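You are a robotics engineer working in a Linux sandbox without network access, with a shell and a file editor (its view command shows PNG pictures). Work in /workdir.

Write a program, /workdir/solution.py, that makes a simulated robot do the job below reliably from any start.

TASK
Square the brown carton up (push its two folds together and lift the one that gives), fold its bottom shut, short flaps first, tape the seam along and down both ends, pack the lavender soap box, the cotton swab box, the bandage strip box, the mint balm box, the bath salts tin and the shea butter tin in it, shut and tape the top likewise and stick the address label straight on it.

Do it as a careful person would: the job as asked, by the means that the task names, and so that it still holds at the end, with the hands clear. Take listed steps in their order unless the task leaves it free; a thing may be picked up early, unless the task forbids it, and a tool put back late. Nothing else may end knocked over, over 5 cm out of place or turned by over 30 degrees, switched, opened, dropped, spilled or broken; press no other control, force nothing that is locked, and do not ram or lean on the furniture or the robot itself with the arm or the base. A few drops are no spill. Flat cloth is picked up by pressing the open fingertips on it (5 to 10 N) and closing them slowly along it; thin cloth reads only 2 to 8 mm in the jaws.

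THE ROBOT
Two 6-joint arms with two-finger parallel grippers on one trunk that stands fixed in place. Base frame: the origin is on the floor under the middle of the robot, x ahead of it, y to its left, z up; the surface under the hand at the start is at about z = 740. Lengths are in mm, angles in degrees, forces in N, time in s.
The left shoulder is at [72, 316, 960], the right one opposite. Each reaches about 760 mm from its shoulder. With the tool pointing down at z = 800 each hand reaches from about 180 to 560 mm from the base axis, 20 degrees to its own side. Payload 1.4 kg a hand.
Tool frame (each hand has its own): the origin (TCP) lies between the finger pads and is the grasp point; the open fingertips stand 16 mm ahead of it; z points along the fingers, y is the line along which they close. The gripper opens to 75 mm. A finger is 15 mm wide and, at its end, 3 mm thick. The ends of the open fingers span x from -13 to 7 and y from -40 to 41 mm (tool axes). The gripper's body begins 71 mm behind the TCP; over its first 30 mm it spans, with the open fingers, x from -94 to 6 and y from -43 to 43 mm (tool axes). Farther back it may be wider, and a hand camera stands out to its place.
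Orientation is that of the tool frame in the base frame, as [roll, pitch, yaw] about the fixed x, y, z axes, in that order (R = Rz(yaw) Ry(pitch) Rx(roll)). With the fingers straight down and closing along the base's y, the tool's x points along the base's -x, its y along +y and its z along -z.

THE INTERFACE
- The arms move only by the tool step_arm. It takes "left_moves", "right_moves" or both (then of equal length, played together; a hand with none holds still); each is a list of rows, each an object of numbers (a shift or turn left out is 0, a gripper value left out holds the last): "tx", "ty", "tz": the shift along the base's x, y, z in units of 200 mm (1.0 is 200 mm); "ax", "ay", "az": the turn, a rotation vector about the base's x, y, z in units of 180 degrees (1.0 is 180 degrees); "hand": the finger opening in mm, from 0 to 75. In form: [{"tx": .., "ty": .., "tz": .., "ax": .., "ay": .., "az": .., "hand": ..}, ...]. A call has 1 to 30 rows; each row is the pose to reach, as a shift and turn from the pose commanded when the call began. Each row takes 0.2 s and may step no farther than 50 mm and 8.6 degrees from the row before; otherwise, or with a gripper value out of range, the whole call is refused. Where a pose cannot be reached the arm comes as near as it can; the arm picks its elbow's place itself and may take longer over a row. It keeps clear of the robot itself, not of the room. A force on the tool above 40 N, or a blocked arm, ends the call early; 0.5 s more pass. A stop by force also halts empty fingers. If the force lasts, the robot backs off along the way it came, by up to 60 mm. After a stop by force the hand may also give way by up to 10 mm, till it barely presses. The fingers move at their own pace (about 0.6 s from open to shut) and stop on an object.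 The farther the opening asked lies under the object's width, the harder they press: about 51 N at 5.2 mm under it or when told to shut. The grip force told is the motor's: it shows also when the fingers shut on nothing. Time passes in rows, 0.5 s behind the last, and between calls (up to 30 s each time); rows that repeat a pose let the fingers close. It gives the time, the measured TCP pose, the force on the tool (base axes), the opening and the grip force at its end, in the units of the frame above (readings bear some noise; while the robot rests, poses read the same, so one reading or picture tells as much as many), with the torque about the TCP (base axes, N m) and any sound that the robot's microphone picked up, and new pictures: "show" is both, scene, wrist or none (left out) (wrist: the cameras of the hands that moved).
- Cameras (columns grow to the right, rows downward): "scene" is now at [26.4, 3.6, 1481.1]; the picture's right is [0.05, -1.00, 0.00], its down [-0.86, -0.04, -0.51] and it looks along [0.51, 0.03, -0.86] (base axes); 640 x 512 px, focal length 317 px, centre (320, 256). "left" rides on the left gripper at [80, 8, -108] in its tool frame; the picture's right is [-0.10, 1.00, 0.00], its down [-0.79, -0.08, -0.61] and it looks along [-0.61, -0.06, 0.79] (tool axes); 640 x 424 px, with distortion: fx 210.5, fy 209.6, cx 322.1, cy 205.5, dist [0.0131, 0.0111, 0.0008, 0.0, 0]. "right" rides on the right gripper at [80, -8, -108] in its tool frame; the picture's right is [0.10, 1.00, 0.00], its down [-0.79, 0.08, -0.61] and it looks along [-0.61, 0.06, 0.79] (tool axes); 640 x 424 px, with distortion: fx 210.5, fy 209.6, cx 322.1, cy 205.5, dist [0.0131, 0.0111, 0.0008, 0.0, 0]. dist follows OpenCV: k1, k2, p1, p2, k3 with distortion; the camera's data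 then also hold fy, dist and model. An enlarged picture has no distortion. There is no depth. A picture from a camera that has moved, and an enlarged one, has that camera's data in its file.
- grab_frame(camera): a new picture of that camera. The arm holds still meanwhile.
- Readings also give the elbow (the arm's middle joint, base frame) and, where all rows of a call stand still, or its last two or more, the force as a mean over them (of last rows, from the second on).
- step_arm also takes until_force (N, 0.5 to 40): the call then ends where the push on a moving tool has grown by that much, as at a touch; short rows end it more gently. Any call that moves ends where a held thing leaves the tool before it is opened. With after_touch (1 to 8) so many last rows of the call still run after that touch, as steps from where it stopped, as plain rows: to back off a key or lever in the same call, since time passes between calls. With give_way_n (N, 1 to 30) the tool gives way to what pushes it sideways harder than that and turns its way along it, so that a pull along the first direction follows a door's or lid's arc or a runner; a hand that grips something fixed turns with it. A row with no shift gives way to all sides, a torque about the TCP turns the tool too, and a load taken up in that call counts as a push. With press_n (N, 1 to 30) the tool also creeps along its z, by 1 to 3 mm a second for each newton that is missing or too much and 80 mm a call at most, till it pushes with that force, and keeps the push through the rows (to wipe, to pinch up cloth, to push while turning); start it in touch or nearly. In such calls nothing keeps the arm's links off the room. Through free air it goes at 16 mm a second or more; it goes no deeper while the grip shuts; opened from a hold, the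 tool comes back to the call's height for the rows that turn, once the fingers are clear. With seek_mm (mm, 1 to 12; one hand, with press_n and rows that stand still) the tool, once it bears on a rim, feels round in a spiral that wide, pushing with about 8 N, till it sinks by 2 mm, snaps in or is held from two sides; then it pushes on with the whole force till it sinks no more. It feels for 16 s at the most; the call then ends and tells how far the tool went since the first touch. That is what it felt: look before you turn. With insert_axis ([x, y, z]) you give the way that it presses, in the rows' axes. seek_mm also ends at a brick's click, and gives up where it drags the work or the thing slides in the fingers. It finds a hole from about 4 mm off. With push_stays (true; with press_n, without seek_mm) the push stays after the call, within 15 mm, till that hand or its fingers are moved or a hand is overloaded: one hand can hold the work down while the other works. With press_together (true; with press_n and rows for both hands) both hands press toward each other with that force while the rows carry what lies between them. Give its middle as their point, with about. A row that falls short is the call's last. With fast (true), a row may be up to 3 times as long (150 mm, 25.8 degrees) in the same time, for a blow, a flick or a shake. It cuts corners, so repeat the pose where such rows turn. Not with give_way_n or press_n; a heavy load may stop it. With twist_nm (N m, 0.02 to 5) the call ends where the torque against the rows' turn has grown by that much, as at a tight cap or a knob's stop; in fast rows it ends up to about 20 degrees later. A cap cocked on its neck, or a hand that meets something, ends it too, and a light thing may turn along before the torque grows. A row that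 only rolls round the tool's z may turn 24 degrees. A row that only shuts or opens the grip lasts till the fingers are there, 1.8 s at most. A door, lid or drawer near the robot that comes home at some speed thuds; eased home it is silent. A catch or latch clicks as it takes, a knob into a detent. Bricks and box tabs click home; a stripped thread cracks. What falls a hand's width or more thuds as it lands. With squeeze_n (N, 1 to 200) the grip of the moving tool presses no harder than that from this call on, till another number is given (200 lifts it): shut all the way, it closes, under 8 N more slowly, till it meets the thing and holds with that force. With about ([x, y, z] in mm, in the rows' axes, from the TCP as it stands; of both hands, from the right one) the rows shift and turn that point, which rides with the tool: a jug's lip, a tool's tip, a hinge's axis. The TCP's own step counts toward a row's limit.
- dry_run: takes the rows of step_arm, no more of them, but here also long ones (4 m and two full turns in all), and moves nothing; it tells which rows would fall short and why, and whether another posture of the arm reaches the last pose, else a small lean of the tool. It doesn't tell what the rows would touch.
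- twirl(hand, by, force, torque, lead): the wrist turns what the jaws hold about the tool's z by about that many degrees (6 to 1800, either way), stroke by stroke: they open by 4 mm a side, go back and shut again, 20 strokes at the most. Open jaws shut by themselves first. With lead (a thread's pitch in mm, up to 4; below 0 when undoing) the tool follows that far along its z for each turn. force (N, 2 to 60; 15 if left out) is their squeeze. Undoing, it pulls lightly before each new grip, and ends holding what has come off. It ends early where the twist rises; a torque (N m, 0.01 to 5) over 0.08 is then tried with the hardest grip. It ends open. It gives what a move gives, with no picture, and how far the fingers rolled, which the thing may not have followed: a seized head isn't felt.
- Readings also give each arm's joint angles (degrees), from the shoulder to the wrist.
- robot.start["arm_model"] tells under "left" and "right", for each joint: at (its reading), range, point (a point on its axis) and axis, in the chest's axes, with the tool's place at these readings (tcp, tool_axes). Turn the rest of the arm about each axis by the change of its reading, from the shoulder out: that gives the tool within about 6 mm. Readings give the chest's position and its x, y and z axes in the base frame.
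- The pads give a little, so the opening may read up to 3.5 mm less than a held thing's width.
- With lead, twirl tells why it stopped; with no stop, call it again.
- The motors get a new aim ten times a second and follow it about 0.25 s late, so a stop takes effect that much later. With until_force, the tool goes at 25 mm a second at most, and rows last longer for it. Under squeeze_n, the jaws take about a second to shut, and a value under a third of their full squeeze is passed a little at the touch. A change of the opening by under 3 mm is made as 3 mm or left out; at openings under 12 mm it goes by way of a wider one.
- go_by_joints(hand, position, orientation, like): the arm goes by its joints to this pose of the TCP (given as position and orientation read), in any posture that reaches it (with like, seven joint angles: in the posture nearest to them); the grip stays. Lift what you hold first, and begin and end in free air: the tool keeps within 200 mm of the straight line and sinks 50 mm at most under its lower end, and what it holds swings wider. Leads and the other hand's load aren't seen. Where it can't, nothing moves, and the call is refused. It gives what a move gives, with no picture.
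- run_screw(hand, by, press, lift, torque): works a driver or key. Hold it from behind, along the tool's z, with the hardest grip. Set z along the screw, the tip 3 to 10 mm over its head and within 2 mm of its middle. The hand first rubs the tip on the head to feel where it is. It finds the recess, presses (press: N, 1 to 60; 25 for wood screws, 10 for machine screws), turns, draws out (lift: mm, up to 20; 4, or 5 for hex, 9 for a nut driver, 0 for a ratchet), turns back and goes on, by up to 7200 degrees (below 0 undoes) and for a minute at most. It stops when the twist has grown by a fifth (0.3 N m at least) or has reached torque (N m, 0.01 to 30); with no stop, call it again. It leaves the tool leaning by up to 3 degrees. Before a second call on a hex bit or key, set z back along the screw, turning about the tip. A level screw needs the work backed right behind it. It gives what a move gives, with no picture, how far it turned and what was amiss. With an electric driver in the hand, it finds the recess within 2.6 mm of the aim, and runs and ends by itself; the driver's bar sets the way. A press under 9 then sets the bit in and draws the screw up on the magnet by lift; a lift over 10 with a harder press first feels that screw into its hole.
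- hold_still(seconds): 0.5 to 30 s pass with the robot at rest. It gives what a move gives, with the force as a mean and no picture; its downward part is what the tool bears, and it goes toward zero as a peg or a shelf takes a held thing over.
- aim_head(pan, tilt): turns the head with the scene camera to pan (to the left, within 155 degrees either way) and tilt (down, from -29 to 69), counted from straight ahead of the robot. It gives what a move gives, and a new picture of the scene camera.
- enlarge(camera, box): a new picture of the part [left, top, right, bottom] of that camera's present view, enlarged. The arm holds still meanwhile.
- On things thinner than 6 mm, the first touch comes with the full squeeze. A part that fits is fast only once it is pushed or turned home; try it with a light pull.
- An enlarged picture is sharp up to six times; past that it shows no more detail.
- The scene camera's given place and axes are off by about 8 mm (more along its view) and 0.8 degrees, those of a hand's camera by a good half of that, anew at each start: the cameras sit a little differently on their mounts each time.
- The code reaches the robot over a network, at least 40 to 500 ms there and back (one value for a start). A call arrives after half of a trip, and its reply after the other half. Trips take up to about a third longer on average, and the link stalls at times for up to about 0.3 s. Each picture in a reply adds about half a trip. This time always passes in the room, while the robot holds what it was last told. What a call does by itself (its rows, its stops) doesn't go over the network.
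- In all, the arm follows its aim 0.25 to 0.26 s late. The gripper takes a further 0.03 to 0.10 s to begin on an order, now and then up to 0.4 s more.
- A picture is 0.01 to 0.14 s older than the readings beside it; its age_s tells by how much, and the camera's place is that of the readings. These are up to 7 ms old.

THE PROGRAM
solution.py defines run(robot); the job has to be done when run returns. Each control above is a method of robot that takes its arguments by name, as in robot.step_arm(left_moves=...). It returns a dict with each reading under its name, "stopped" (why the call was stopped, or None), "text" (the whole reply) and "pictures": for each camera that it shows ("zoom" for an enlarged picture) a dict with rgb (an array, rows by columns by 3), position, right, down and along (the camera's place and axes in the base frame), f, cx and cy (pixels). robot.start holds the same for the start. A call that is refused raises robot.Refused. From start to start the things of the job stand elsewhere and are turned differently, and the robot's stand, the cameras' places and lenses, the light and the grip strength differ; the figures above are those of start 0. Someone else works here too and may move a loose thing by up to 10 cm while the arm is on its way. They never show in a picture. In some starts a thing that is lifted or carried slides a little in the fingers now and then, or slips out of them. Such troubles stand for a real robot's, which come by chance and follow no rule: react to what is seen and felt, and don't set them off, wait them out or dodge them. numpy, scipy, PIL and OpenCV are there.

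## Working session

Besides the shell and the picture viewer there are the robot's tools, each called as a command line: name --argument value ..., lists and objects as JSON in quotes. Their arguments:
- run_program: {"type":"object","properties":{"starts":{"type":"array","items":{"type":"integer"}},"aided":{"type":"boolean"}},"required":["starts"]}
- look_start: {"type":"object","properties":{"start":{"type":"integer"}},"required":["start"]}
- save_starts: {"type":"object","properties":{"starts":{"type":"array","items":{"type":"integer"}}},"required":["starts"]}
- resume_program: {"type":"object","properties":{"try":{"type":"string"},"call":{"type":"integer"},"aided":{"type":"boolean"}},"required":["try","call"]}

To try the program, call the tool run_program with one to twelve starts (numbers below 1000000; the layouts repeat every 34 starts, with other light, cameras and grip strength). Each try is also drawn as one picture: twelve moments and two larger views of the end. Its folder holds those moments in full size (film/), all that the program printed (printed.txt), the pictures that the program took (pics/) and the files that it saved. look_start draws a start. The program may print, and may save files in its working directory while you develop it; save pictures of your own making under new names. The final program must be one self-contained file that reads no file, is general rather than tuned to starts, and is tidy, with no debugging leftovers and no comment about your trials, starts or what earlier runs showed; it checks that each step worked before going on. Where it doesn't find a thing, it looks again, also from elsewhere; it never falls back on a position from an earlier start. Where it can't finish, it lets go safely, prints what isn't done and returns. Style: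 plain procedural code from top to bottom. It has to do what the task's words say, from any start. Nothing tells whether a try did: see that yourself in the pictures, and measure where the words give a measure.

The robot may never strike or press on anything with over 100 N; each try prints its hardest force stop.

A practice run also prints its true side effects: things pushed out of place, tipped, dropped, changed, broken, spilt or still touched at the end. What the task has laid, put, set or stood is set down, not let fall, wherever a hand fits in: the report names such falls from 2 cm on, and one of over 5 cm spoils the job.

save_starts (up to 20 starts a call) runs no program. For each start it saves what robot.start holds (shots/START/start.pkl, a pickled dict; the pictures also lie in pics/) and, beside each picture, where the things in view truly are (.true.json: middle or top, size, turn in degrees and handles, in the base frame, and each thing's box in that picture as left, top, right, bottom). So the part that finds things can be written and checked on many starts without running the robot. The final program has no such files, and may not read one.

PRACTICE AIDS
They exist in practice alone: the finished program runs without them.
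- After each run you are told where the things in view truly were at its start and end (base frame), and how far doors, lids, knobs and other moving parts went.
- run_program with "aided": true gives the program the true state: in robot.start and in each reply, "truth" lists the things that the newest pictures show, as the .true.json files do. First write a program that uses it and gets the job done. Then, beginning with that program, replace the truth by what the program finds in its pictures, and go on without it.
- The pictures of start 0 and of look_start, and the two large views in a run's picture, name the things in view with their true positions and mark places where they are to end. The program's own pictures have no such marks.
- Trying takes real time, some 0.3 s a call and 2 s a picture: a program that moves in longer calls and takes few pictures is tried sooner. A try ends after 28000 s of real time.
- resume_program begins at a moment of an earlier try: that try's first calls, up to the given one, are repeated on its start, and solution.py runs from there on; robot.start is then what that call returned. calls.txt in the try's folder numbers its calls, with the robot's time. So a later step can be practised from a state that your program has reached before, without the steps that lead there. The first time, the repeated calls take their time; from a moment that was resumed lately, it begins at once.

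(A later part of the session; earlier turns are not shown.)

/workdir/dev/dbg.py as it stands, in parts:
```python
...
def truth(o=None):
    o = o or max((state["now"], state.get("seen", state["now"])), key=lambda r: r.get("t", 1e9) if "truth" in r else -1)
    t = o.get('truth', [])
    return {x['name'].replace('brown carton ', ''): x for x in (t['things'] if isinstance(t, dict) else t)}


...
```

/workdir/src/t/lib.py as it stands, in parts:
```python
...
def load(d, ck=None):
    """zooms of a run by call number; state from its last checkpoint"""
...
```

```bash
cd /workdir; cat src/y_dbg.py src/mk.py src/t/w1.py src/t/lib.py src/t/v.py src/e1.py
```

```text
# ---------------------------------------------------------------- debug harness (not in the final build)
import base64, pickle, time
np.set_printoptions(suppress=True, linewidth=200)
DBG = {'calls': 0, 'truth': {}, 'log': {}, 'first': 0, 'last': 999}


class Counting:
    def __init__(self, robot):
        self.robot, self.start, self.Refused = robot, robot.start, robot.Refused

    def __getattr__(self, name):
        def call(**k):
            DBG['calls'] += 1
            reply = getattr(self.robot, name)(**k)
            t = reply.get('truth')
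            if t and reply.get('pictures'):
                DBG['truth'] = {x['name'].replace('brown carton ', ''): x for x in (t['things'] if isinstance(t, dict) else t)}
                DBG['log'][DBG['calls']] = DBG['truth']
            return reply
        return call


def fmt(a):
    if isinstance(a, (np.ndarray, list, tuple)):
        try:
            return '[' + ' '.join(f'{x:.1f}'.rstrip('0').rstrip('.') for x in np.ravel(np.array(a, float))) + ']'
        except Exception:
            return str(a)
    if isinstance(a, dict):
        return f"{fmt(a['centre'])} y{a['yaw']} t{a['tilt']}"
    return f'{a:.2f}' if isinstance(a, (float, np.floating)) else str(a)


DBG['out'] = open('log.txt', 'w')


def say(*a):
    print(f"#{DBG['calls']}", *[fmt(x) for x in a], file=DBG['out'], flush=True)


def called(now, stopped):
    if stopped or now.get('heard'):
        say('  !!', str(stopped)[:150] if stopped else '', now.get('heard') or '')


def looked(reply):
    pass


def true_middle(shape):
    c = DBG['truth'].get('brown carton')
    if not c:
        return None
    p, yaw = vec(*c['centre']), c['yaw']
    v = frame(yaw)[1]
    if shape == 'flat':
        return p + 77 * frame(yaw)[0], yaw
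    if shape == 'tube':
        return p, yaw
    if shape == 'one end shut':
        return p - 37 * v, yaw
    return p + (75 if p[2] > 840 else -75) * v, yaw


def noted(name, p, yaw, *scores):
    t = true_middle(name) if name in LYING or isinstance(name, tuple) else (vec(*DBG['truth'][name]['centre']), DBG['truth'][name]['yaw']) if name in DBG['truth'] else None
    if p is None:
        say('  saw no', name, '' if t is None else t[0])
    else:
        say('  saw', str(name), p[:2], f'{yaw:.1f}', 'score', *scores, *([] if t is None else ['err', (p - t[0])[:2], f'{wrapped(yaw - t[1], 180):.1f}']))


def creases():
    c = DBG['truth'].get('brown carton')
    s = '' if c is None else f"c{fmt(c['centre'])} y{c['yaw']} t{c['tilt']} "
    return s + ' '.join(''.join(w[0] for w in k.split()) + f"={v['now']:.0f}" for k, v in DBG['truth'].items()
                        if 'now' in v and ('wall' not in k or k == 'left wall'))


def hands(tag='', which=('left', 'right')):
    s = ''
    for h in which:
        (p, R), (pa, Ra) = pose(h), aim(h)
        s += f" | {h[0]} p{fmt(p.round(0))} e{fmt((p - pa).round(0))} a{fmt(rotvec(R @ Ra.T).round(0))} F{fmt(np.round(state['now'][h + '_wrist_force']))} g{gap(h):.0f}"
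    say(tag, s)


def see(tag, point=None, half=220):
    if DBG.get('quiet'):
        return
    look(DBG['robot'], state['carton'][0] + 120 * Z if point is None else point, half)
    say(tag, creases())


def harness(robot):
    DBG['robot'] = Counting(robot)
    return DBG['robot']


def skipped(i, name):
    robot = DBG['robot']
    if i == 0 and 'resume' in DBG:
        saved = pickle.loads(base64.b64decode(DBG['resume']))
        DBG['first'], DBG['calls'] = saved.pop('_stage'), saved.pop('_call')
        state.update(saved)
    pickle.dump(DBG['log'], open('truth.pkl', 'wb'))
    if i < DBG['first'] or i > DBG['last'] + 1:
        return True
    if i > DBG['first']:
        wait(robot, 0.5)
        saved = {k: v for k, v in state.items() if k != 'now'}
        saved['wide'] = {k: v for k, v in state['wide'].items() if k != 'rgb'}
        pickle.dump({**saved, '_stage': i, '_call': DBG['calls']}, open(f'ck{i}.pkl', 'wb'))
    say(f"== stage {i} {name} t={state['now']['t']:.0f}")
    return i > DBG['last']


def finished():
    look_wide(DBG['robot'])
    say('END', creases()); say('END', DBG['truth'].get('address label'), DBG['truth'].get('red tape gun'))
    DBG['out'].close()
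    if DBG.get('blind'):
        DBG['robot'].aim_head(pan=120, tilt=-25)
    pickle.dump(DBG['log'], open('truth.pkl', 'wb'))


def inside():
    t = true_middle((98, OPEN))
    if t:
        say('  in:', *[f"{n[:4]}{fmt(((x['centre'] - level(t[0], FLOOR)) @ rot(Z, t[1])).round(0))}{wrapped(x['yaw'] - t[1], 180):.0f}/{x['tilt']}"
                       for n, x in DBG['truth'].items() if n in ITEMS and norm((x['centre'] - t[0])[:2]) < 130])


#!/usr/bin/env python3
"""mk.py final | mk.py [last=N] [quiet] [from=RUN_DIR:STAGE] [extra.py]"""
import sys, glob, base64, pickle, re, py_compile, os
os.chdir('/workdir/src')
args = sys.argv[1:]
parts = sorted(f for f in glob.glob('[a-x]_*.py'))
text = ''.join(open(f).read() for f in parts)
main = open('z_run.py').read()
if 'final' in args:
    text = ''.join(l for l in (text + main).splitlines(True) if not l.rstrip().endswith('# dbg'))
    text = text.rstrip() + '\n'
else:
    text += open('y_dbg.py').read() + main
    for a in args:
        if a.startswith('last='): text += f"\nDBG['last'] = {int(a[5:])}\n"
        elif a == 'quiet': text += "\nDBG['quiet'] = True\n"
        elif a.startswith('from='):
            d, i = a[5:].split(':')
            d = (glob.glob(f'/workdir/runs/{d}') or glob.glob(f'/workdir/runs/{d}*'))[0]
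            raw = open(f'{d}/ck{i}.pkl', 'rb').read()
            text += f"\nDBG['resume'] = {base64.b64encode(raw)!r}\n"
            print('resume', os.path.basename(d), 'call', pickle.loads(raw)['_call'])
        else: text += '\n' + open(a).read()
open('/workdir/solution.py', 'w').write(text)
py_compile.compile('/workdir/solution.py', doraise=True)
os.system('python3 -m pyflakes /workdir/solution.py 2>/dev/null')
exec(open('/workdir/src/t/lib.py').read())
ims=[]
for f in sorted(glob.glob('/workdir/runs/080_start1/pics/*_right.png'))[-4:]+sorted(glob.glob('/workdir/runs/081_start9/pics/*_right.png'))[-4:]:
    p=json.load(open(f[:-3]+'json')); B=np.column_stack([X,-Z,Y])
    view=dict(rgb=np.array(Image.open(f).convert('RGB')),f=p['f'],cx=p['cx'],cy=p['cy'],eye=vec(80,-8,-108)@B,axes=B.T@np.column_stack([[0.10,1,0],[-0.79,0.08,-0.61],[-0.61,0.06,0.79]]))
    edges=np.array([e for r in (36,52) for e in circle(r,28,77,-27)[3:9]])[...,[0,2,1]]
    t=time.time(); pl,_,sc=fit_edges(view,edges,vec(0,-12,0),0,vec(18,28),0); print(fmt(pl),sc,time.time()-t)
    im=view['rgb'].copy(); draw(im,view,edges,pl,0); ims.append(im)
sheet(ims,4,450)
import glob, pickle, json, sys, time, os
for f in sorted(glob.glob('/workdir/src/[a-x]_*.py')): exec(open(f).read())
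exec(open('/workdir/src/y_dbg.py').read())
from PIL import Image
def load(d, ck=None):
    """zooms of a run by call number; state from its last checkpoint"""
    d = (glob.glob(f'/workdir/runs/{d}') or glob.glob(f'/workdir/runs/{d}*'))[0]
    cks = sorted(glob.glob(d + '/ck*.pkl'), key=lambda f: int(f.split('ck')[-1][:-4]))
    if cks: state.update(pickle.load(open(cks[-1] if ck is None else f'{d}/ck{ck}.pkl', 'rb')))
    else:
        s = open(d + '/solution.py').read(); state.update(pickle.loads(base64.b64decode(eval(s.split("DBG['resume'] = ")[1].split('\n')[0]))))
    calls = [int(l.split()[0]) for l in open(d + '/calls.txt') if 'enlarge' in l]
    fs = sorted(glob.glob(d + '/pics/*_zoom.png'), key=lambda f: int(os.path.basename(f).split('_')[0]))
    log = pickle.load(open(d + '/truth.pkl', 'rb'))
    return dict(zip(calls[::-1], fs[::-1])), log
def view_of(f):
    p = {k: np.array(v) if isinstance(v, list) else v for k, v in json.load(open(f[:-3] + 'json')).items()}
    return corrected({**p, 'rgb': np.array(Image.open(f).convert('RGB'))}, state['camera_error'])
def draw(im, view, edges, place, yaw, col=(0, 255, 0)):
    for e in edges: cv2.line(im, *[tuple(map(int, project(view, level(place, 0) + rot(Z, yaw) @ vec(*q)))) for q in e], col, 1)
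def sheet(ims, cols=3, w=620):
    ims = [cv2.resize(m, (w, int(w * .8)), interpolation=cv2.INTER_AREA) for m in ims]
    ims += [ims[0] * 0] * (-len(ims) % cols)
    Image.fromarray(np.vstack([np.hstack(ims[i:i + cols]) for i in range(0, len(ims), cols)])).save('/workdir/pics/m.png')
#!/usr/bin/env python3
"""v.py RUN cols width calls...  (a-b ranges; none: last 12)"""
import sys, glob, os
from PIL import Image, ImageDraw
d = (glob.glob(f'/workdir/runs/{sys.argv[1]}') or glob.glob(f'/workdir/runs/{sys.argv[1]}*'))[0]; cols, w = int(sys.argv[2]), int(sys.argv[3])
calls = [int(l.split()[0]) for l in open(d + '/calls.txt') if 'enlarge' in l]
fs = sorted(glob.glob(d + '/pics/*_zoom.png'), key=lambda f: int(os.path.basename(f).split('_')[0]))
z = dict(zip(calls[::-1], fs[::-1]))
want = [c for a in sys.argv[4:] for c in range(int(a.split('-')[0]), int(a.split('-')[-1]) + 1) if c in z] or sorted(z)[-12:]
h = int(w * .8); W = Image.new('RGB', (cols * w, -(-len(want) // cols) * h))
for i, c in enumerate(want):
    m = Image.open(z[c]).convert('RGB').resize((w, h), Image.LANCZOS); dr = ImageDraw.Draw(m); dr.rectangle([0, 0, 30, 12], fill='black'); dr.text((2, 0), str(c), fill='yellow')
    W.paste(m, (i % cols * w, i // cols * h))
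W.save('/workdir/pics/m.png'); print(want)

def run(robot):
    robot = harness(robot); begin(robot)
    one = robot.start['t'] < 400
    state.update(pickle.loads(base64.b64decode(b'gASVAAUAAAAAAAB9lCiMBmVycm9yc5R9lCiMBGxlZnSUjBZudW1weS5fY29yZS5tdWx0aWFycmF5lIwMX3JlY29uc3RydWN0lJOUjAVudW1weZSMB25kYXJyYXmUk5RLAIWUQwFilIeUUpQoSwFLDYWUaAeMBWR0eXBllJOUjAJmOJSJiIeUUpQoSwOMATyUTk5OSv////9K/////0sAdJRiiUNoU8Sdi+uDwT/kR1ToQ0PwP4t+ApydZdG/955OhUUl/787YFZxfJC2v3nB2hwvX/2/PO65mgHIIsCf/2iPsrHrPwf750xgVgnAhsp/XY7Bpb9YSTHpZj31v/SDpo9fp2e/0avUiQic5z+UdJRijAVyaWdodJRoBmgJSwCFlGgLh5RSlChLAUsNhZRoE4lDaKc/M9sfYNM/tu72z2cl8T+QkRIEuTiYP7yHv5hwQYK/+/pTvCUd8z+cmL2WmfX0vxAJftbj3PG/EmCdYBk45L+WizFDGQ8IwKqcTL8fkqm/Cge430mA9b/BT2Eaop13PwqGf9P8v+Y/lHSUYnWMDGNhbWVyYV9lcnJvcpRoBmgJSwCFlGgLh5RSlChLAUsGhZRoE4lDMCiqyHgc9hJAdUkJz+wgAsBUxyO9YfElwEOcsCJZkdU/yYjIEn2slj84f3KvSTjsP5R0lGKMBWhlYXJklIwAlIwDYWltlH2UKGgDaAZoCUsAhZRoC4eUUpQoSwFLBoWUaBOJQzClRVw47PJHwGCug3xIUw9A3Cdd5IOzVkBrpZrhupZVQO8ZJmk50VZAsdyoGIH3RsCUdJRiaBhoBmgJSwCFlGgLh5RSlChLAUsGhZRoE4lDMJAysg0HuUjAJXGZa7xHDUDZxh/hWLpWQNpYz8xMUVVApVDpLX9yVkDyZdwg2+hHwJR0lGJ1jAR3aWRllH2UKIwIcG9zaXRpb26UaAZoCUsAhZRoC4eUUpQoSwFLA4WUaBOJQxjNzMzMzMw+QJqZmZmZmbm/ZmZmZmY2l0CUdJRijAVyaWdodJRoBmgJSwCFlGgLh5RSlChLAUsDhZRoE4lDGMe6uI0G8Fa/AAAAAAAA8L8AAAAAAAAAAJR0lGKMBGRvd26UaAZoCUsAhZRoC4eUUpQoSwFLA4WUaBOJQxitad5xio7qv2EyVTAqqVM/XwfOGVHa4b+UdJRijAVhbG9uZ5RoBmgJSwCFlGgLh5RSlChLAUsDhZRoE4lDGF8HzhlR2uE/LUMc6+I2Sr+tad5xio7qv5R0lGKMAWaUR0BuZmZmZmZmjAJjeJRHQHQAAAAAAACMAmN5lEdAcAAAAAAAAIwFYWdlX3OURz+TdLxqfvnbdYwFbGFiZWyUaAZoCUsAhZRoC4eUUpQoSwFLA4WUaBOJQxgAAAAAAHyAQGZmZmZm/njAAAAAAADAiUCUdJRiaASMBnNjYWxhcpSTlGgTQwgGqhQJ8SXav5SGlFKUhpSMA2d1bpRoBmgJSwCFlGgLh5RSlChLAUsDhZRoE4lDGGZmZmZmhnlAzMzMzMwEcsAAAAAAAFCIQJR0lGJoYGgTQwh/U2zUzInyv5SGlFKUhpSMBmNhcnRvbpRoBmgJSwCFlGgLh5RSlChLAUsDhZRoE4lDGDMzMzMzM31AmpmZmZkZPMAAAAAAACCHQJR0lGJoYGgTQwgAAAAAAABDwJSGlFKUhpSMBl9zdGFnZZRLB4wFX2NhbGyUS5R1Lg=='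 if one else b'gASVAAUAAAAAAAB9lCiMBmVycm9yc5R9lCiMBGxlZnSUjBZudW1weS5fY29yZS5tdWx0aWFycmF5lIwMX3JlY29uc3RydWN0lJOUjAVudW1weZSMB25kYXJyYXmUk5RLAIWUQwFilIeUUpQoSwFLDYWUaAeMBWR0eXBllJOUjAJmOJSJiIeUUpQoSwOMATyUTk5OSv////9K/////0sAdJRiiUNo0SOGIw0V5j85EpbRfjrrP2P00wpt9rm/wg8F1eE9xD/tQmJAc67/P69ziehJX/Y/DK669vDuAUCOYAC4b13Jvy1QBssx0grAa/KNHaP7xr80vooNiTDxv2E4cKNlE4i/H7aT6KF06D+UdJRijAVyaWdodJRoBmgJSwCFlGgLh5RSlChLAUsNhZRoE4lDaGjzjgdnd9Y/C7y+wAXc0z+QqDhc6S+5P8wpuPUnaPC/BeTUVCB6+T96LyYA1zIHwExnD/iTawLAAkX6Fth74z+++EyDYyMMwA6DZcTXucQ/89CLaCAC7b9JtgBIYfJ8P+qCJ8Dcq+Y/lHSUYnWMDGNhbWVyYV9lcnJvcpRoBmgJSwCFlGgLh5RSlChLAUsGhZRoE4lDMBtyrj9zNJ0/Y2OJxAHVFsCkGyQHUZ4RwFGRucUjocw/79xv8chd1T9pl8uW/Evsv5R0lGKMBWhlYXJklIwAlIwDYWltlH2UKGgDaAZoCUsAhZRoC4eUUpQoSwFLBoWUaBOJQzCeiQTL8T5JwFzJFgKbowlAOSUpZQHRVkDUcJ104UtVQL9mVY40PVZAPIdWrIGXScCUdJRiaBhoBmgJSwCFlGgLh5RSlChLAUsGhZRoE4lDMH/8NdDnz0jAdB4O99l/EUBCg+HUT5BWQDF6l16LnVVAYFLvQdFMVkAc6Jm7eS5HwJR0lGJ1jAR3aWRllH2UKIwIcG9zaXRpb26UaAZoCUsAhZRoC4eUUpQoSwFLA4WUaBOJQxgAAAAAAAA/QJqZmZmZmbk/MzMzMzM3l0CUdJRijAVyaWdodJRoBmgJSwCFlGgLh5RSlChLAUsDhZRoE4lDGGEyVTAqqTM/AAAAAAAA8L8AAAAAAAAAAJR0lGKMBGRvd26UaAZoCUsAhZRoC4eUUpQoSwFLA4WUaBOJQxiqglFJnYDqv2EyVTAqqTO/Vg4tsp3v4b+UdJRijAVhbG9uZ5RoBmgJSwCFlGgLh5RSlChLAUsDhZRoE4lDGFYOLbKd7+E/LUMc6+I2Kj+qglFJnYDqv5R0lGKMAWaUR0Bt2ZmZmZmajAJjeJRHQHQAAAAAAACMAmN5lEdAcAAAAAAAAIwFYWdlX3OURz++uFHrhR64dYwFbGFiZWyUaAZoCUsAhZRoC4eUUpQoSwFLA4WUaBOJQxgAAAAAALyBQAAAAAAAWHfAAAAAAADAiUCUdJRiaASMBnNjYWxhcpSTlGgTQwiOhoP5nFL9P5SGlFKUhpSMA2d1bpRoBmgJSwCFlGgLh5RSlChLAUsDhZRoE4lDGGZmZmZmxntAmpmZmZmxcMAAAAAAAFCIQJR0lGJoYGgTQwgwMzMzMzPzP5SGlFKUhpSMBmNhcnRvbpRoBmgJSwCFlGgLh5RSlChLAUsDhZRoE4lDGJqZmZmZQX1AmpmZmZkZPMAAAAAAACCHQJR0lGJoYGgTQwgAAAAAAABDwJSGlFKUhpSMBl9zdGFnZZRLB4wFX2NhbGyUS8Z1Lg==')))
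    state['gun'] = (vec(397.8,-346.5,GUN_LEVEL), -89.0) if one else (vec(436.3,-326.4,GUN_LEVEL), -86.4)
    g = state['gun']; state['gun'] = gun = (g[0] - rot(Z, g[1]) @ vec(93, 17, 0), g[1])
    state['aim'] = {'left': motor_angles('left'), 'right': solve_arm('right', over_gun(gun, True, 55))[0]}
    def chk(tag):
        r = robot.grab_frame(camera='right')
        look(robot, pose('right')[0] + 50 * frame(gun[1])[0], 200)
        t = DBG['truth'].get('red tape gun'); p, R = pose('right')
        hands(tag, ['right']); say(t, None if t is None else (t['centre'] - p) @ R, state['now']['right_gripper_force'], state['now']['right_ft_torque'])
    move(robot, right=over_gun(gun, True, 0), mm=12, rest=1); chk('down')
    grip(robot, 'right', 0, squeeze_n=200); chk('gripped')
    move(robot, right=[over_gun(gun, True, h, GUN_WEIGHT) for h in (3, 45)], mm=12, rest=1); chk('45')
    move(robot, right=over_gun(gun, True, 190, GUN_WEIGHT), mm=15, rest=2); chk('190')
    print(open('log.txt').read())
```

```bash
cd /workdir; grep -h '!!' runs/*/log.txt runs/*/printed.txt 2>/dev/null | sed 's/^#[0-9]* *//' | sed 's/[0-9][0-9.]*/N/g' | sort | uniq -c | sort -rn | head -30; ls runs | tail -20; nproc; free -g | head -2
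```

```text
    121 !!  rip
     14 !!  snap
     10 !!  rip, rip, rip, rip
      8 !!  snap, rip
      7 !!  rip, snap, rip
      5 !! stopped in row N (right hand): the held thing left the tool; the commanded pose is now the measured one 
      5 !! right hand out of reach, approached as far as the arm can 
      4 !!  rip, rip, rip
      4 !!  rip, rip
      2 !! stopped in row N (left hand): the force on the tool passed its limit at N N (the readings are from after the stop); the commanded pose is now the me 
      1 !! stopped in row N (right hand): the force on the tool passed its limit at N N (the readings are from after the stop); the commanded pose is now the me 
      1 !! left hand out of reach, approached as far as the arm can 
069_start28
070_start28
071_start28
072_start28
073_start28
074_start28
075_start28
076_start28
077_start28
078_start28
079_start1
079_start13
079_start19
079_start21
079_start22
079_start26
079_start4
079_start9
080_start1
081_start9
2
               total        used        free      shared  buff/cache   available
Mem:               3           0           3           0           0           3
```

```bash
cd /workdir; ls runs/079_start13 | head -40; cut -c1-230 runs/079_start13/log.txt 2>/dev/null | head -220
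```

```text
calls.txt
ck1.pkl
ck10.pkl
ck11.pkl
ck12.pkl
ck13.pkl
ck14.pkl
ck15.pkl
ck16.pkl
ck17.pkl
ck18.pkl
ck19.pkl
ck2.pkl
ck20.pkl
ck21.pkl
ck3.pkl
ck4.pkl
ck5.pkl
ck6.pkl
ck7.pkl
ck8.pkl
ck9.pkl
film
film.png
log.txt
pics
printed.txt
solution.py
truth.pkl
#0 == stage 0 calibrating t=0
#52 errors [-5.4 3.5 11 1 -0.8 0.7] [0.2 1 0.2 2.5 0.6 -2.3 9.7 -1.9 -3.3 -0.4 -1.1 -0 0.7] [0.2 0.6 0.2 -0.1 1.3 -4.6 1.7 1.3 -2.9 0.1 -1 0 0.7] [504.2 198.3 1101.1] 26
#53 == stage 1 finding the things t=79
#55   saw address label [428.5 -501.5] -90.4 score 0.88 err [-1.5 -3.5] -0.4
#56   saw address label [428.5 -501.5] -90.0 score 0.84 err [-1.5 -3.5] 0.0
#57   saw red tape gun [402.4 -374.2] -1.3 score 0.70 1.00 err [-0.6 -2.2] -1.3
#58 == stage 2 squaring the carton up t=83
#59   saw flat [368 -94.7] -89.2 score 0.47 err [-2 -2.7] 0.8
#61 hover c[370 -15 742] y-90.0 t0 lw=2 lbf=0 bbf=0 fbf=0 ltf=0 btf=0
#63 dragged  | l p[424 15 762] e[-6 -8 10] a[-3 2 -0] F[-6 1 8] g0 | r p[423 -188 763] e[-9 4 8] a[2 2 -1] F[-4 -3 8] g0
#66   saw flat [450.1 -85.2] -91.7 score 0.54 err [0.4 -3.2] -0.7
#68 down  | l p[456 119 753] e[-1 -5 7] a[-2 1 0] F[2 1 10] g0 | r p[445 -289 761] e[0 0 3] a[-0 0 0] F[-0 -0 3] g0
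#70 squeezed  | l p[454 110 756] e[0 54 -24] a[15 -2 -1] F[6 24 5] g0 | r p[441 -254 761] e[-5 -63 -17] a[-18 -0 4] F[-5 -24 1] g0
#71 9  | l p[454 110 756] e[0 54 -24] a[15 -2 -1] F[6 24 6] g0 | r p[440 -252 780] e[-6 -62 -18] a[-18 -0 4] F[-1 -24 1] g0
#72 9 c[449 4 742] y-92.0 t0 lw=10 ltf=0 rbf=-0 lbf=0 bbf=0
#73 68  | l p[455 117 754] e[-1 9 1] a[2 0 -0] F[6 6 5] g0 | r p[443 -182 888] e[-5 -16 1] a[-4 1 0] F[1 -8 10] g0
#74 68 c[450 3 743] y-92.0 t0 lw=64 ltf=0 lbf=0 rbf=-0 rtf=0
#77 135  | l p[450 6 752] e[-0 8 -13] a[4 1 1] F[1 3 -8] g0 | r p[443 -152 863] e[-6 -2 19] a[2 1 -0] F[0 -12 28] g0
#78 135 c[445 -136 746] y-93.0 t2 lw=135 lbf=0 ltf=4 rtf=0 rbf=-0
#83 shear 0 [47.9 64.5 66.8 59.5 56.9 54.4] c[445 -148 742] y-93.0 t0 rbf=-0 bbf=0
#83   saw tube [442.2 -145.5] -92.6 score 0.67 err [-2.8 2.5] 0.4
#84 == stage 3 standing it bottom up t=162
#86 at flap  | l p[340 -125 899] e[-2 1 1] a[-1 0 0] F[-1 2 2] g50
#87 gripped  | l p[342 -126 906] e[-0 -0 8] a[-1 -2 -0] F[2 -1 -2] g3
#88 gripped c[445 -148 742] y-93.0 t0 bbf=-11 lbf=0 rbf=-0 fbf=0 lw=91
#90 down  | l p[489 6 967] e[1 -0 8] a[-1 -1 0] F[-3 4 9] g3
#91 down c[359 -62 864] y-66.0 t90 bbf=5 lbf=0 rbf=-0 fbf=0 lw=89
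#95   saw (172, (0, 0)) [427.6 -35] -64.6 score 0.65 err [0.1 -3.5] 1.4
#95 goal [423.5 -30 740] -66 c[359 -62 864] y-66.0 t90 
#96 == stage 4 creasing t=191
#102 creased  | l p[401 15 906] e[6 -5 8] a[-1 -2 -0] F[1 0 4] g0 | r p[447 -90 902] e[1 4 5] a[1 -1 0] F[-0 0 3] g0
#103 creased c[359 -63 864] y-66.0 t90 lbf=107 rbf=111 lw=89 fbf=0 bbf=1 ltf=1
#107   saw (172, (70, 0)) [426.8 -36] -65.2 score 0.60 err [-0.7 -3.5] 0.8
#107 c[359 -63 864] y-66.0 t90 
#108 == stage 5 folding t=219
#112 pressed  | l p[318 23 967] e[-0 1 -1] a[0 -0 -0] F[0 0 1] g3 | r p[430 23 923] e[-0 1 5] a[0 0 0] F[-0 -1 5] g0
#113 pressed c[359 -64 864] y-66.0 t90 lbf=91 bbf=1 lw=88 fbf=-1 rbf=96 ltf=1
#114 near 48  | l p[359 39 950] e[3 -0 4] a[-0 -3 -0] F[-2 -1 4] g3 | r p[432 25 923] e[2 2 6] a[1 -0 0] F[-0 -0 4] g0
#115 near 48 c[362 -65 864] y-66.0 t90 lbf=91 bbf=1 lw=90 fbf=44 rbf=96 ltf=1
#118 taken  | l p[368 44 923] e[1 -1 2] a[0 1 1] F[1 -1 2] g3 | r p[390 -27 945] e[-0 2 8] a[1 -0 0] F[1 -0 12] g0
#119 taken c[358 -65 864] y-66.0 t90 lbf=89 fbf=77 lw=89 bbf=1 rbf=89 ltf=1
#125 far gripped  | l p[455 84 969] e[1 -0 1] a[0 -0 0] F[-1 0 0] g3 | r p[392 -26 933] e[1 2 8] a[1 -0 0] F[1 -1 11] g0
#126 far gripped c[357 -65 864] y-66.0 t90 fbf=90 lbf=90 bbf=1 rbf=90 lw=89
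#128 far 60  | l p[411 62 939] e[1 -2 2] a[-1 0 -0] F[-0 1 4] g3 | r p[392 -26 933] e[1 2 9] a[2 -0 0] F[1 -0 10] g0
#129 far 60 c[357 -65 864] y-65.0 t90 fbf=90 lbf=90 bbf=59 lw=88 rbf=90
#135 both flat  | l p[376 90 948] e[0 -1 -0] a[-0 0 -0] F[2 -2 -1] g12 | r p[424 -16 933] e[-0 3 12] a[2 -1 0] F[2 0 12] g44
#136 both flat c[357 -67 864] y-64.0 t90 bbf=89 fbf=90 lbf=90 lw=88 rbf=90
#140   saw (172, (90, 51)) [424.9 -38.6] -66.3 score 0.57 err [0.4 -3.1] -0.3
#140 c[356 -66 864] y-66.0 t90 
#141 == stage 6 turning t=290
#143 twisted  | l p[330 45 899] e[-12 10 -7] a[2 3 -1] F[-2 3 2] g0 | r p[511 -109 896] e[13 -9 -1] a[-3 -3 -2] F[-2 -4 -1] g0
#147   saw (172, (90, 51)) [421.4 -28.3] -37.7 score 0.59 err [1.2 -1.4] 0.3
#147 goal [423.5 -30 740] -38.00
#148 == stage 7 fetching the gun t=309
#150   handle 1.00 0.00
#160   saw red tape gun [297.7 -450.1] -89.2 score 0.70 1.00 err [-2.3 -4.1] 0.8
#162   handle 1.00 0.00
#167 == stage 8 taping t=347
#171 holding  | l p[353 25 923] e[19 -18 18] a[-4 -5 0] F[-2 1 22] g58
#172 holding c[374 -86 864] y-38.0 t90 lbf=90 lw=88 fbf=90 bbf=90 ltf=1
#174    roller [150 -56 0] [149.1 0.3 -53.6] [0.6 -0.2 -1.7]
#175    roller [140 -56 0] [139.2 -0.7 -59.1] [1.2 0.3 0.5]
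#176    roller [122 -56 0 4] [121.8 0.3 -57.2] [1.2 0.1 0.5]
#177    roller [121.8 -56 0 7] [118.3 0.2 -56.9] [1.2 -0.1 0.5]
#178 wall c[374 -86 864] y-38.0 t90 lbf=90 lw=88 fbf=90 bbf=90 ltf=1
#178 [563 -133 993] y-119.0 t89
#179   !!  rip
#179    roller [118.3 -15 0 7 -2] [118 2.9 -11] [1.2 -2.1 0.5]
#180    roller [115.3 -6 0 2.5 -2] [121 3.5 1] [1.2 -4.6 0.5]
#181    roller [115.3 -1 0 2.5 -2] [118.3 2.2 8.5] [1.2 -6.1 0.5]
#182    roller [115.3 4 0 2.5 -2] [113.9 -0.2 13.7] [1.2 -6 0.5]
#183    roller [115.3 9 0 2.5 -2] [103.6 -2.1 17.7] [1.2 -4.5 0.5]
#184   !!  rip
#184    roller [103.6 14.7 0 2 8] [91.1 -6 15] [1.2 -0.3 0.5]
#185   !!  rip
#185    roller [85.1 15 0 2 9] [74 -1.5 14.6] [1.2 0.7 0.5]
#186 top c[374 -86 864] y-38.0 t90 lbf=90 lw=88 fbf=90 bbf=90 ltf=1
#187   !!  rip
#187    roller [48.3 14.6 0 2 9] [38.9 -0.1 14.3] [7.7 0.7 0.5]
#188   !!  rip
#188    roller [4.3 14.6 5 2 9] [2 -0.6 13.5] [9.4 1.1 0.5]
#193 aside  | l p[428 58 917] e[25 -33 38] a[-11 -8 -4] F[0 0 22] g0 | r p[444 -40 1112] e[5 0 23] a[2 -5 -1] F[2 -1 6] g22
#194 aside c[374 -86 864] y-38.0 t90 bbf=90 lbf=90 fbf=90 lw=88 rbf=90
#195   !!  rip, rip, rip
#195    roller [-60 14.6 40 2 9] [-63 3.2 10.8] [11.4 -1.1 0.5]
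#196   !!  rip, rip
#196    roller [-85 10.8 54 2 9] [-84 1.9 9] [10.8 -2.5 0.5]
#197    roller [-100.8 9 54 2 8] [-98.6 1.4 9.4] [9.2 -3.5 0.5]
#198   !!  rip
#198    roller [-106.8 9 54 1 6] [-102 -0.6 9.9] [9.2 -3.1 0.5]
#199    roller [-111.8 9 54 1 6] [-106.5 -0.9 9.9] [9.2 -2.4 0.5]
#200    roller [-116.8 9 54 1 6] [-111.3 -0 10] [9.2 -2.4 0.5]
#201    roller [-121.8 9 54 1 6] [-116.3 -0 9.8] [9.2 -2.4 0.5]
#202    roller [-126.8 9 54 1 6] [-135.6 -6.1 -13.1] [9.2 1.9 0.5]
#203    roller [-128.8 -15 54 0 1] [-129 3.7 -20.9] [9.2 -0.6 4.6]
#205   !!  rip
#205    roller [-126.8 -15 54 -4 1] [-125.8 1 -17.7] [9.2 -1.3 6.5]
#206   !!  rip
#206    roller [-125.8 -15 54 -7 1] [-122.4 -0.2 -15.1] [9.2 -1.2 6.5]
#207 last wall c[375 -86 864] y-37.0 t90 bbf=90 lbf=90 lw=88 fbf=90 rbf=90
#208   !!  rip
#208    roller [-125.8 -61 52 -7 2] [-121.5 -2 -60.9] [9.2 0.2 6.5]
#209   !!  snap
#209    roller [-125.8 -61 44 -5 0] [-122.1 0.5 -57.4] [9.2 -0.2 6.5]
#214 == stage 9 returning t=431
#221   saw red tape gun [298.3 -458.7] -89.0 score 0.69 1.00 err [-2.7 -4.7] 1.0
#222 == stage 10 tipping t=449
#223   saw (172, (90, 90)) [421.3 -28.8] -37.6 score 0.58 err [1.2 -2.7] -0.6
#225 twisted  | l p[443 52 899] e[-1 12 -2] a[3 -0 -0] F[-6 7 1] g0 | r p[395 -180 897] e[-3 -11 -5] a[-3 1 -1] F[2 -4 -0] g0
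#229   saw (172, (90, 90)) [421.2 -67.1] -100.0 score 0.59 err [-1.7 -7.1] 0.0
#229 goal [423.5 -68 740] -100.60
#231 squeezed  | l p[394 68 874] e[2 3 1] a[-0 -0 0] F[2 10 2] g40 | r p[349 -186 877] e[1 -2 4] a[-0 -2 0] F[-3 -9 4] g40
#232 squeezed c[348 -52 864] y-99.0 t90 lw=88 rbf=90 lbf=90 ltf=1 rtf=0 fbf=90
#234 down  | l p[484 48 869] e[3 5 4] a[-1 -0 1] F[-4 6 4] g40 | r p[438 -204 869] e[2 -5 3] a[1 -0 -1] F[-1 -5 2] g40
#235 down c[450 -72 897] y-101.0 t179 lw=88 lbf=90 ltf=1 rtf=0 fbf=90 bbf=90
#239   saw one end shut [407.6 -67.8] -100.9 score 0.63 err [-3.1 -2.9] 0.1
#239 goal [416.5 -68 740] -100.80
#240 == stage 11 standing upright t=496
#242 at flap  | l p[347 -41 900] e[-0 -0 2] a[-0 0 -0] F[-1 1 2] g50
#243 gripped  | l p[348 -42 906] e[1 -1 8] a[-1 -2 -0] F[1 -1 -2] g3
#244 gripped c[449 -72 897] y-101.0 t178 ftf=-10 ltf=1 rtf=0 fbf=90 btf=0 lw=88 lbf=90
#246 down  | l p[415 -67 894] e[-3 0 7] a[-1 1 0] F[3 0 11] g3
#247 down c[414 -77 790] y-120.0 t90 ftf=4 ltf=1 rtf=0 btf=0 fbf=90 lw=88 lbf=90
#251   saw (98, (0, 0)) [343.7 -42.2] -120.0 score 0.70 err [-4.3 -2.7] 0.0
#251 goal [350 -36.5 740] -139.24
#255 carried  | l p[435 35 896] e[2 -1 1] a[-0 -1 1] F[-2 0 -1] g3 | r p[265 -109 896] e[-1 -1 1] a[-0 0 1] F[-2 -2 -1] g3
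#259   saw (98, (0, 0)) [349.5 -40.5] -139.2 score 0.69 err [-4.3 -2] 0.8
#259 goal [350 -36.5 740] -139.24
#260 == stage 12 packing t=546
#261   saw lavender soap box [485.9 401.8] 132.1 score 0.71 0.64 err [-3.1 -3.2] -0.9
#262   saw cotton swab box [561 322] 132.8 score 0.72 0.60 err [-3 -3] -0.2
#263   saw bandage strip box [423.6 344.6] 133.2 score 0.78 0.55 err [-2.4 -3.4] 0.2
#264   saw mint balm box [498 263.5] 132.4 score 0.71 0.35 err [-3 -3.5] -0.6
#265   saw bath salts tin [365.9 290.4] 0.0 score 0.63 0.79 err [-2.1 -2.6] 47.0
#266   saw shea butter tin [440.5 209.6] 0.0 score 0.73 0.62 err [-2.5 -2.4] 47.0
#266 packing lavender soap box 35 -47.88
#268   saw lavender soap box [485.2 401.7] 133.3 score 0.63 0.65 err [-3.8 -3.3] 0.3
#270 gripped  | l p[481 409 772] e[1 2 -0] a[0 -0 -0] F[3 1 1] g50
#273 in  | l p[333 -112 783] e[-1 1 0] a[1 0 0] F[1 1 0] g50
#274 in c[403 -98 790] y-140.0 t90 rbf=90 fbf=90 bbf=90 rtf=-0 ftf=1
#278   saw (98, (0, 0)) [354 -46.4] -139.6 score 0.69 err [-3.8 -1.9] 0.4
#278   in: lave[66 42 13]2/0
#278 packing cotton swab box 35 -47.20
#280   saw cotton swab box [560.4 321.4] 132.2 score 0.62 0.66 err [-2.6 -3.6] -0.8
#282 gripped  | l p[554 328 774] e[1 0 3] a[0 -0 0] F[2 1 2] g49
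#285 in  | l p[428 -45 785] e[-1 -1 3] a[0 0 -0] F[-2 -2 4] g49
#286 in c[410 -105 790] y-142.0 t90 lbf=90 fbf=90 lw=88 bbf=90 ftf=1 ltf=1
#290   saw (98, (0, 0)) [361.3 -50.9] -142.4 score 0.68 err [-4.6 -1.8] 0.6
#290   in: lave[67 41 13]2/0 cott[-61 41 14]1/0
#290 packing bandage strip box 35 -46.84
#292   saw bandage strip box [423.5 344.5] 133.2 score 0.67 0.67 err [-2.5 -3.5] 0.2
#294 gripped  | l p[418 351 772] e[-0 0 -0] a[0 0 0] F[1 0 -0] g44
#297 in  | l p[304 -73 780] e[1 1 1] a[0 -0 -0] F[-0 -0 2] g44
#298 in c[411 -109 790] y-143.0 t90 rbf=90 bbf=90 fbf=90 rtf=-0 btf=0
#302   saw (98, (0, 0)) [361.3 -50.4] -142.8 score 0.68 err [-4.6 -1.3] 0.2
#302   in: lave[67 41 13]2/0 cott[-61 41 14]1/0 band[69 -17 12]0/0
#302 packing mint balm box 35 -47.56
#304   saw mint balm box [498.9 264.3] 132.3 score 0.62 0.36 err [-2.1 -2.7] -0.7
#306 gripped  | l p[492 270 773] e[-0 0 1] a[0 -0 0] F[3 -0 3] g39
#309 in  | l p[399 2 782] e[-1 0 0] a[-0 0 0] F[-2 1 0] g39
#310 in c[411 -109 790] y-143.0 t90 lbf=90 lw=88 bbf=90 fbf=90 ltf=1 btf=0
#314   saw (98, (0, 0)) [361.3 -50.4] -142.8 score 0.68 err [-4.6 -1.3] 0.2
#314   in: lave[67 41 13]2/0 cott[-61 41 14]1/0 band[69 -17 12]0/0 mint[-66 -21 16]1/0
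#314 packing bath salts tin 0 -0.00
#316   saw bath salts tin [364.4 289.8] 0.0 score 0.49 0.81 err [-3.6 -3.2] 47.0
#319   saw (98, (0, 0)) [361.3 -50.4] -142.8 score 0.68 err [-4.6 -1.3] 0.2
#320   saw bath salts tin [363.9 289.3] 0.0 score 0.55 0.77 err [-4.1 -3.7] 47.0
#320 packing bath salts tin 0 -0.00
#322   saw bath salts tin [364.3 289.7] 0.0 score 0.50 0.81 err [-3.7 -3.3] 47.0
#324 gripped  | l p[363 292 785] e[-0 0 1] a[0 0 0] F[0 0 0] g45
#328 in  | l p[387 -84 794] e[-2 3 0] a[1 1 0] F[-1 0 1] g45
#329 in c[411 -109 790] y-143.0 t90 fbf=90 ftf=1 bbf=90 lbf=90 rbf=90
#333   saw (98, (0, 0)) [362 -51.6] -142.8 score 0.68 err [-3.9 -1.5] 0.2
#333   in: lave[66 41 13]2/0 cott[-61 42 14]1/0 band[69 -17 12]0/0 mint[-66 -21 16]1/0 bath[6 46 20]-48/0
#333 packing shea butter tin 0 -0.00
#335   saw shea butter tin [439.1 209.2] 0.0 score 0.57 0.67 err [-3.9 -2.8] 47.0
#337 gripped  | l p[440 210 775] e[1 -0 1] a[0 -0 -0] F[4 -2 3] g50
#341 in  | l p[351 -39 781] e[-1 -1 1] a[0 0 -0] F[-1 -1 2] g50
#342 in c[411 -110 790] y-143.0 t90 bbf=90 fbf=90 rbf=90 lbf=90 btf=0
#346   saw (98, (0, 0)) [362.9 -52] -142.3 score 0.67 err [-3 -1.9] 0.7
#346   in: lave[66 41 13]2/0 cott[-61 42 14]1/0 band[69 -17 12]0/0 mint[-66 -21 16]1/0 bath[6 46 20]-48/0 shea[5 -19 13]-47/0
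#347 == stage 13 carrying t=756
#348   saw (98, (0, 0)) [362.4 -52.5] -142.3 score 0.67 err [-3.5 -2.4] 0.7
#348 goal [423.5 -30 740] -66
#352 carried  | l p[379 72 893] e[0 1 -2] a[0 0 -0] F[-2 3 -4] g3 | r p[467 -134 895] e[-2 -4 -0] a[-1 0 -0] F[-4 -2 -1] g3
#356   saw (98, (0, 0)) [419.3 -32.1] -66.2 score 0.67 err [-3.2 -6] 1.8
#356 goal [423.5 -30 740] -66
#357 == stage 14 creasing t=784
#363 creased  | l p[396 18 833] e[7 -5 7] a[-1 -2 0] F[0 -0 5] g0 | r p[437 -88 828] e[1 5 5] a[1 -1 0] F[-4 1 4] g0
#364 creased c[492 2 790] y-68.0 t90 rtf=111 ltf=106 lw=88 lbf=90 btf=0 ftf=0
#368   saw (98, (70, 0)) [418.5 -31.3] -66.7 score 0.62 err [-4 -5.2] 1.3
#368 c[492 2 790] y-68.0 t90 
#369 == stage 15 folding t=811
#373 pressed  | l p[312 30 894] e[1 1 0] a[0 -0 -0] F[1 -1 1] g3 | r p[423 28 849] e[-0 1 5] a[1 -0 0] F[-0 -1 4] g0
#374 pressed c[492 2 790] y-67.0 t90 ltf=91 ftf=0 lw=88 btf=-1 lbf=90 fbf=90
#375 near 48  | l p[351 45 877] e[2 -1 4] a[-1 -2 -1] F[-2 2 6] g3 | r p[424 28 849] e[1 1 6] a[1 -1 0] F[0 0 5] g0
#376 near 48 c[494 1 790] y-68.0 t90 ltf=91 ftf=0 lw=88 btf=44 lbf=90 fbf=90
#379 taken  | l p[364 50 850] e[3 -1 2] a[-0 0 1] F[3 -2 1] g3 | r p[382 -22 871] e[-0 1 7] a[0 0 0] F[-3 -1 11] g0
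#380 taken c[493 1 790] y-68.0 t90 ltf=88 btf=76 lw=88 rtf=89 lbf=90 ftf=0
#386 far gripped  | l p[451 89 895] e[2 1 1] a[0 -1 0] F[3 -1 2] g3 | r p[383 -21 858] e[1 2 8] a[1 -0 0] F[2 0 10] g0
#387 far gripped c[493 1 790] y-67.0 t90 btf=90 ltf=90 ftf=2 rtf=90 lw=88 bbf=90
#389 far 60  | l p[405 71 864] e[1 1 1] a[-0 0 1] F[3 2 2] g3 | r p[383 -21 859] e[0 2 8] a[1 -0 0] F[0 -0 11] g0
#390 far 60 c[492 1 790] y-67.0 t90 btf=90 ltf=90 ftf=60 lw=88 rtf=90 bbf=90
#396 both flat  | l p[370 99 872] e[-0 1 -3] a[0 0 0] F[-0 -1 -2] g12 | r p[418 -11 859] e[1 3 11] a[1 -1 0] F[0 -0 13] g44
#397 both flat c[490 1 790] y-66.0 t90 ftf=89 btf=90 ltf=90 lw=88 rtf=90 fbf=90
#401   saw (98, (90, 51)) [418.9 -32.7] -65.4 score 0.53 err [-2.6 -3.2] 0.6
#401 c[490 1 790] y-66.0 t90 
#402 == stage 16 turning t=883
#404 twisted  | l p[334 48 825] e[-19 21 -13] a[6 5 -1] F[-3 7 3] g0 | r p[510 -110 822] e[23 -16 -1] a[-4 -5 -3] F[6 -8 1] g0
#408   saw (98, (90, 51)) [422.6 -26.9] -40.6 score 0.57 err [-2.2 -3.4] -0.6
#408 goal [423.5 -30 740] -38.00
#409 == stage 17 fetching the gun t=902
#411   handle 1.00 0.00
#416 == stage 18 taping t=916
#420 holding  | l p[356 29 850] e[21 -20 18] a[-5 -5 -0] F[-2 4 24] g58
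#421 holding c[473 34 790] y-40.0 t90 ltf=90 lw=88 ftf=90 btf=90 lbf=90
#423    roller [150 -56 0] [149 -1.2 -54.2] [0.7 0.9 -1.2]
#424    roller [140 -56 0] [138.8 -1.2 -58.3] [1.5 1.7 0.4]
#425   !!  rip
#425    roller [122 -56 0 4] [123.7 1.1 -56.2] [1.5 0.9 0.4]
```

```bash
cd /workdir; for s in 13 19 22 21 4; do echo $s; grep -n "== stage \(9\|10\|11\|19\|20\)\|END\|saw (172, (90, 90\|saw (98, (90, 90" runs/079_start$s/log.txt | cut -c1-110; done; cat runs/079_start13/printed.txt | tail -5; python3 - <<'E'
import pickle
l=pickle.load(open('/workdir/runs/079_start13/truth.pkl','rb'))
k=max(l); 
for n,v in l[k].items(): print(n, {a:b for a,b in v.items() if a not in('name','boxes','box')})
E
```

```text
13
105:#214 == stage 9 returning t=431
107:#222 == stage 10 tipping t=449
108:#223   saw (172, (90, 90)) [421.3 -28.8] -37.6 score 0.58 err [1.2 -2.7] -0.6
110:#229   saw (172, (90, 90)) [421.2 -67.1] -100.0 score 0.59 err [-1.7 -7.1] 0.0
118:#240 == stage 11 standing upright t=496
260:#461 == stage 19 returning t=998
264:#481 == stage 20 labelling t=1040
265:#482   saw (98, (90, 90)) [422.6 -27.8] -40.0 score 0.59 err [-2.2 -4.3] -0.0
267:#488   saw (98, (90, 90)) [424 -26] -122.1 score 0.55 err [-5.1 -3.8] 0.9
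274:#499   saw (98, (90, 90)) [424.5 -26.5] -121.9 score 0.54 err [-4.6 -4.3] 1.1
279:#531   saw (98, (90, 90)) [426.4 -27.9] -120.8 score 0.54 err [-1.7 -4.7] 2.2
283:#534 END c[491 -64 790] y-123.0 t90 
284:#534 END [397 -5 840] y-31.0 t0 [398 -370 778] y-1.0 t0
19
109:#226 == stage 9 returning t=467
111:#234 == stage 10 tipping t=486
112:#235   saw (172, (90, 90)) [405.1 -30] -36.2 score 0.55 err [1 0.3] -0.2
114:#241   saw (172, (90, 90)) [404.4 -41.2] -97.4 score 0.56 err [-0 -0] -0.4
122:#252 == stage 11 standing upright t=532
258:#465 == stage 19 returning t=1024
262:#485 == stage 20 labelling t=1067
263:#486   saw (98, (90, 90)) [405.3 -26.9] -40.2 score 0.52 err [-0.5 -3.4] -0.2
265:#492   saw (98, (90, 90)) [403.6 -21.5] -121.5 score 0.48 err [-4.1 1.9] -0.5
272:#503   saw (98, (90, 90)) [403.1 -21.1] -121.3 score 0.47 err [-4.6 2.3] -0.3
277:#535   saw (98, (90, 90)) [402.4 -22] -121.1 score 0.49 err [-4.3 1.4] -0.1
281:#538 END c[471 -62 790] y-121.0 t90 
282:#538 END [378 -3 840] y-31.0 t0 [388 -345 778] y-5.0 t0
22
104:#214 == stage 9 returning t=423
106:#222 == stage 10 tipping t=440
107:#223   saw (172, (90, 90)) [415.2 -34] -34.4 score 0.58 err [4.2 -1.4] 0.6
109:#229   saw (172, (90, 90)) [406.6 38.3] -84.2 score 0.62 err [0 0.5] -0.2
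117:#240 == stage 11 standing upright t=486
261:#466 == stage 19 returning t=999
265:#486 == stage 20 labelling t=1041
266:#487   saw (98, (90, 90)) [408.6 -30] -40.7 score 0.55 err [-0.2 -4.5] -0.7
268:#493   saw (98, (90, 90)) [405.9 -22.7] -120.6 score 0.51 err [-5.8 0.7] 0.4
275:#504   saw (98, (90, 90)) [405.9 -26.2] -121.1 score 0.44 err [-5.8 -2.8] -0.1
276:#505   saw (98, (90, 90)) [407.1 -24.6] -121.4 score 0.48 err [-4.6 -1.2] -0.4
281:#537   saw (98, (90, 90)) [405.4 -24.1] -120.0 score 0.51 err [-5.6 0.4] -0.0
285:#540 END c[476 -62 790] y-120.0 t90 
286:#540 END [385 -2 840] y-28.0 t0 [384 -250 778] y0.0 t0
21
103:#213 == stage 9 returning t=495
105:#221 == stage 10 tipping t=516
106:#222   saw (172, (90, 90)) [472.5 10.9] -30.4 score 0.57 err [6 -1.1] -0.4
108:#228   saw (172, (90, 90)) [465.5 68.8] -79.9 score 0.61 err [3.6 -4.2] 0.1
116:#239 == stage 11 standing upright t=569
253:#452 == stage 19 returning t=1117
257:#472 == stage 20 labelling t=1166
258:#473   saw (98, (90, 90)) [471.4 14.1] -33.8 score 0.56 err [6.3 -5.7] 0.2
260:#480   saw (98, (90, 90)) [466.2 16.1] -121.4 score 0.50 err [-0.5 -0.5] -0.4
267:#491   saw (98, (90, 90)) [464.1 11.6] -121.4 score 0.42 err [-2.6 -5] -0.4
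268:#492   saw (98, (90, 90)) [468.3 12.1] -120.6 score 0.44 err [1.6 -4.5] 0.4
269:#494   saw (98, (90, 90)) [464.3 11.6] -122.7 score 0.46
270:#497   saw (98, (90, 90)) [464.6 10.7] -121.4 score 0.49
272:#504   saw (98, (90, 90)) [459.4 7.3] -118.7 score 0.49 err [-1 -2.1] 0.3
277:#536   saw (98, (90, 90)) [463.2 3.7] -116.0 score 0.50 err [3.4 -4.5] 2.0
281:#539 END c[526 -27 790] y-118.0 t90 
282:#539 END [427 25 840] y-28.0 t0 None
4
104:#263 == stage 9 returning t=556
106:#271 == stage 10 tipping t=575
107:#272   saw (172, (90, 90)) [473.3 -31.8] -35.1 score 0.55 err [-10.7 -1.2] -0.1
109:#278   saw (172, (90, 90)) [466 -62.8] -96.1 score 0.57 err [-12.6 -3.9] -0.1
117:#289 == stage 11 standing upright t=626
264:#516 == stage 19 returning t=1182
268:#536 == stage 20 labelling t=1228
269:#537   saw (98, (90, 90)) [472.3 -29.7] -40.0 score 0.53 err [-11.5 -6.2] 0.0
271:#543   saw (98, (90, 90)) [466.5 -22.5] -118.1 score 0.49 err [-16.9 -0.9] 0.9
278:#554   saw (98, (90, 90)) [466.5 -22.5] -118.2 score 0.49 err [-16.9 -0.9] 0.8
283:#586   saw (98, (90, 90)) [470 -26.2] -116.1 score 0.50 err [-12.8 -3.4] 1.9
287:#589 END c[549 -58 790] y-118.0 t90 
288:#589 END [452 -2 840] y-27.0 t0 [502 -370 778] y-1.0 t0
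brown carton {'centre': [491.0, -64.0, 790.0], 'size': [220.0, 96.0, 4.0], 'yaw': -123.0, 'tilt': 90, 'foot_top_z': [742.0, 838.0]}
lavender soap box {'centre': [427.0, -102.0, 761.0], 'size': [75.0, 50.0, 28.0], 'yaw': -121.0, 'tilt': 0, 'foot_top_z': [747.0, 775.0]}
inside {'top': [427.0, -22.0, 748.0], 'size': [208.0, 138.0], 'yaw': -123.0}
cotton swab box {'centre': [496.0, 5.0, 762.0], 'size': [75.0, 50.0, 30.0], 'yaw': 59.0, 'tilt': 0, 'foot_top_z': [747.0, 777.0]}
bandage strip box {'centre': [376.0, -72.0, 760.0], 'size': [70.0, 45.0, 26.0], 'yaw': -122.0, 'tilt': 0, 'foot_top_z': [747.0, 773.0]}
mint balm box {'centre': [446.0, 43.0, 764.0], 'size': [70.0, 40.0, 34.0], 'yaw': 58.0, 'tilt': 0, 'foot_top_z': [747.0, 781.0]}
bath salts tin {'centre': [464.0, -53.0, 767.0], 'size': [46.0, 46.0, 48.0], 'yaw': -171.0, 'tilt': 0, 'foot_top_z': [743.0, 791.0]}
shea butter tin {'centre': [409.0, -18.0, 761.0], 'size': [50.0, 50.0, 34.0], 'yaw': -169.0, 'tilt': 0, 'foot_top_z': [743.0, 778.0]}
address label {'centre': [397.0, -5.0, 840.0], 'size': [76.0, 114.0, 0.0], 'yaw': -31.0, 'tilt': 0, 'foot_top_z': [840.0, 840.0]}
label feeder {'centre': [456.0, -498.0, 786.0], 'size': [120.0, 118.0, 75.0], 'yaw': -90.0, 'tilt': 0, 'foot_top_z': [749.0, 824.0]}
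packing work board {'centre': [405.0, -435.0, 744.0], 'size': [250.0, 320.0, 9.0], 'yaw': -90.0, 'tilt': 0, 'foot_top_z': [740.0, 749.0]}
red tape gun {'centre': [398.0, -370.0, 778.0], 'size': [307.0, 125.0, 58.0], 'yaw': -1.0, 'tilt': 0, 'foot_top_z': [749.0, 807.0], 'handles': [[304.0, -385.0, 778.0]]}
toiletries work board {'centre': [460.0, 304.0, 744.0], 'size': [220.0, 260.0, 9.0], 'yaw': -47.0, 'tilt': 0, 'foot_top_z': [740.0, 749.0]}
```

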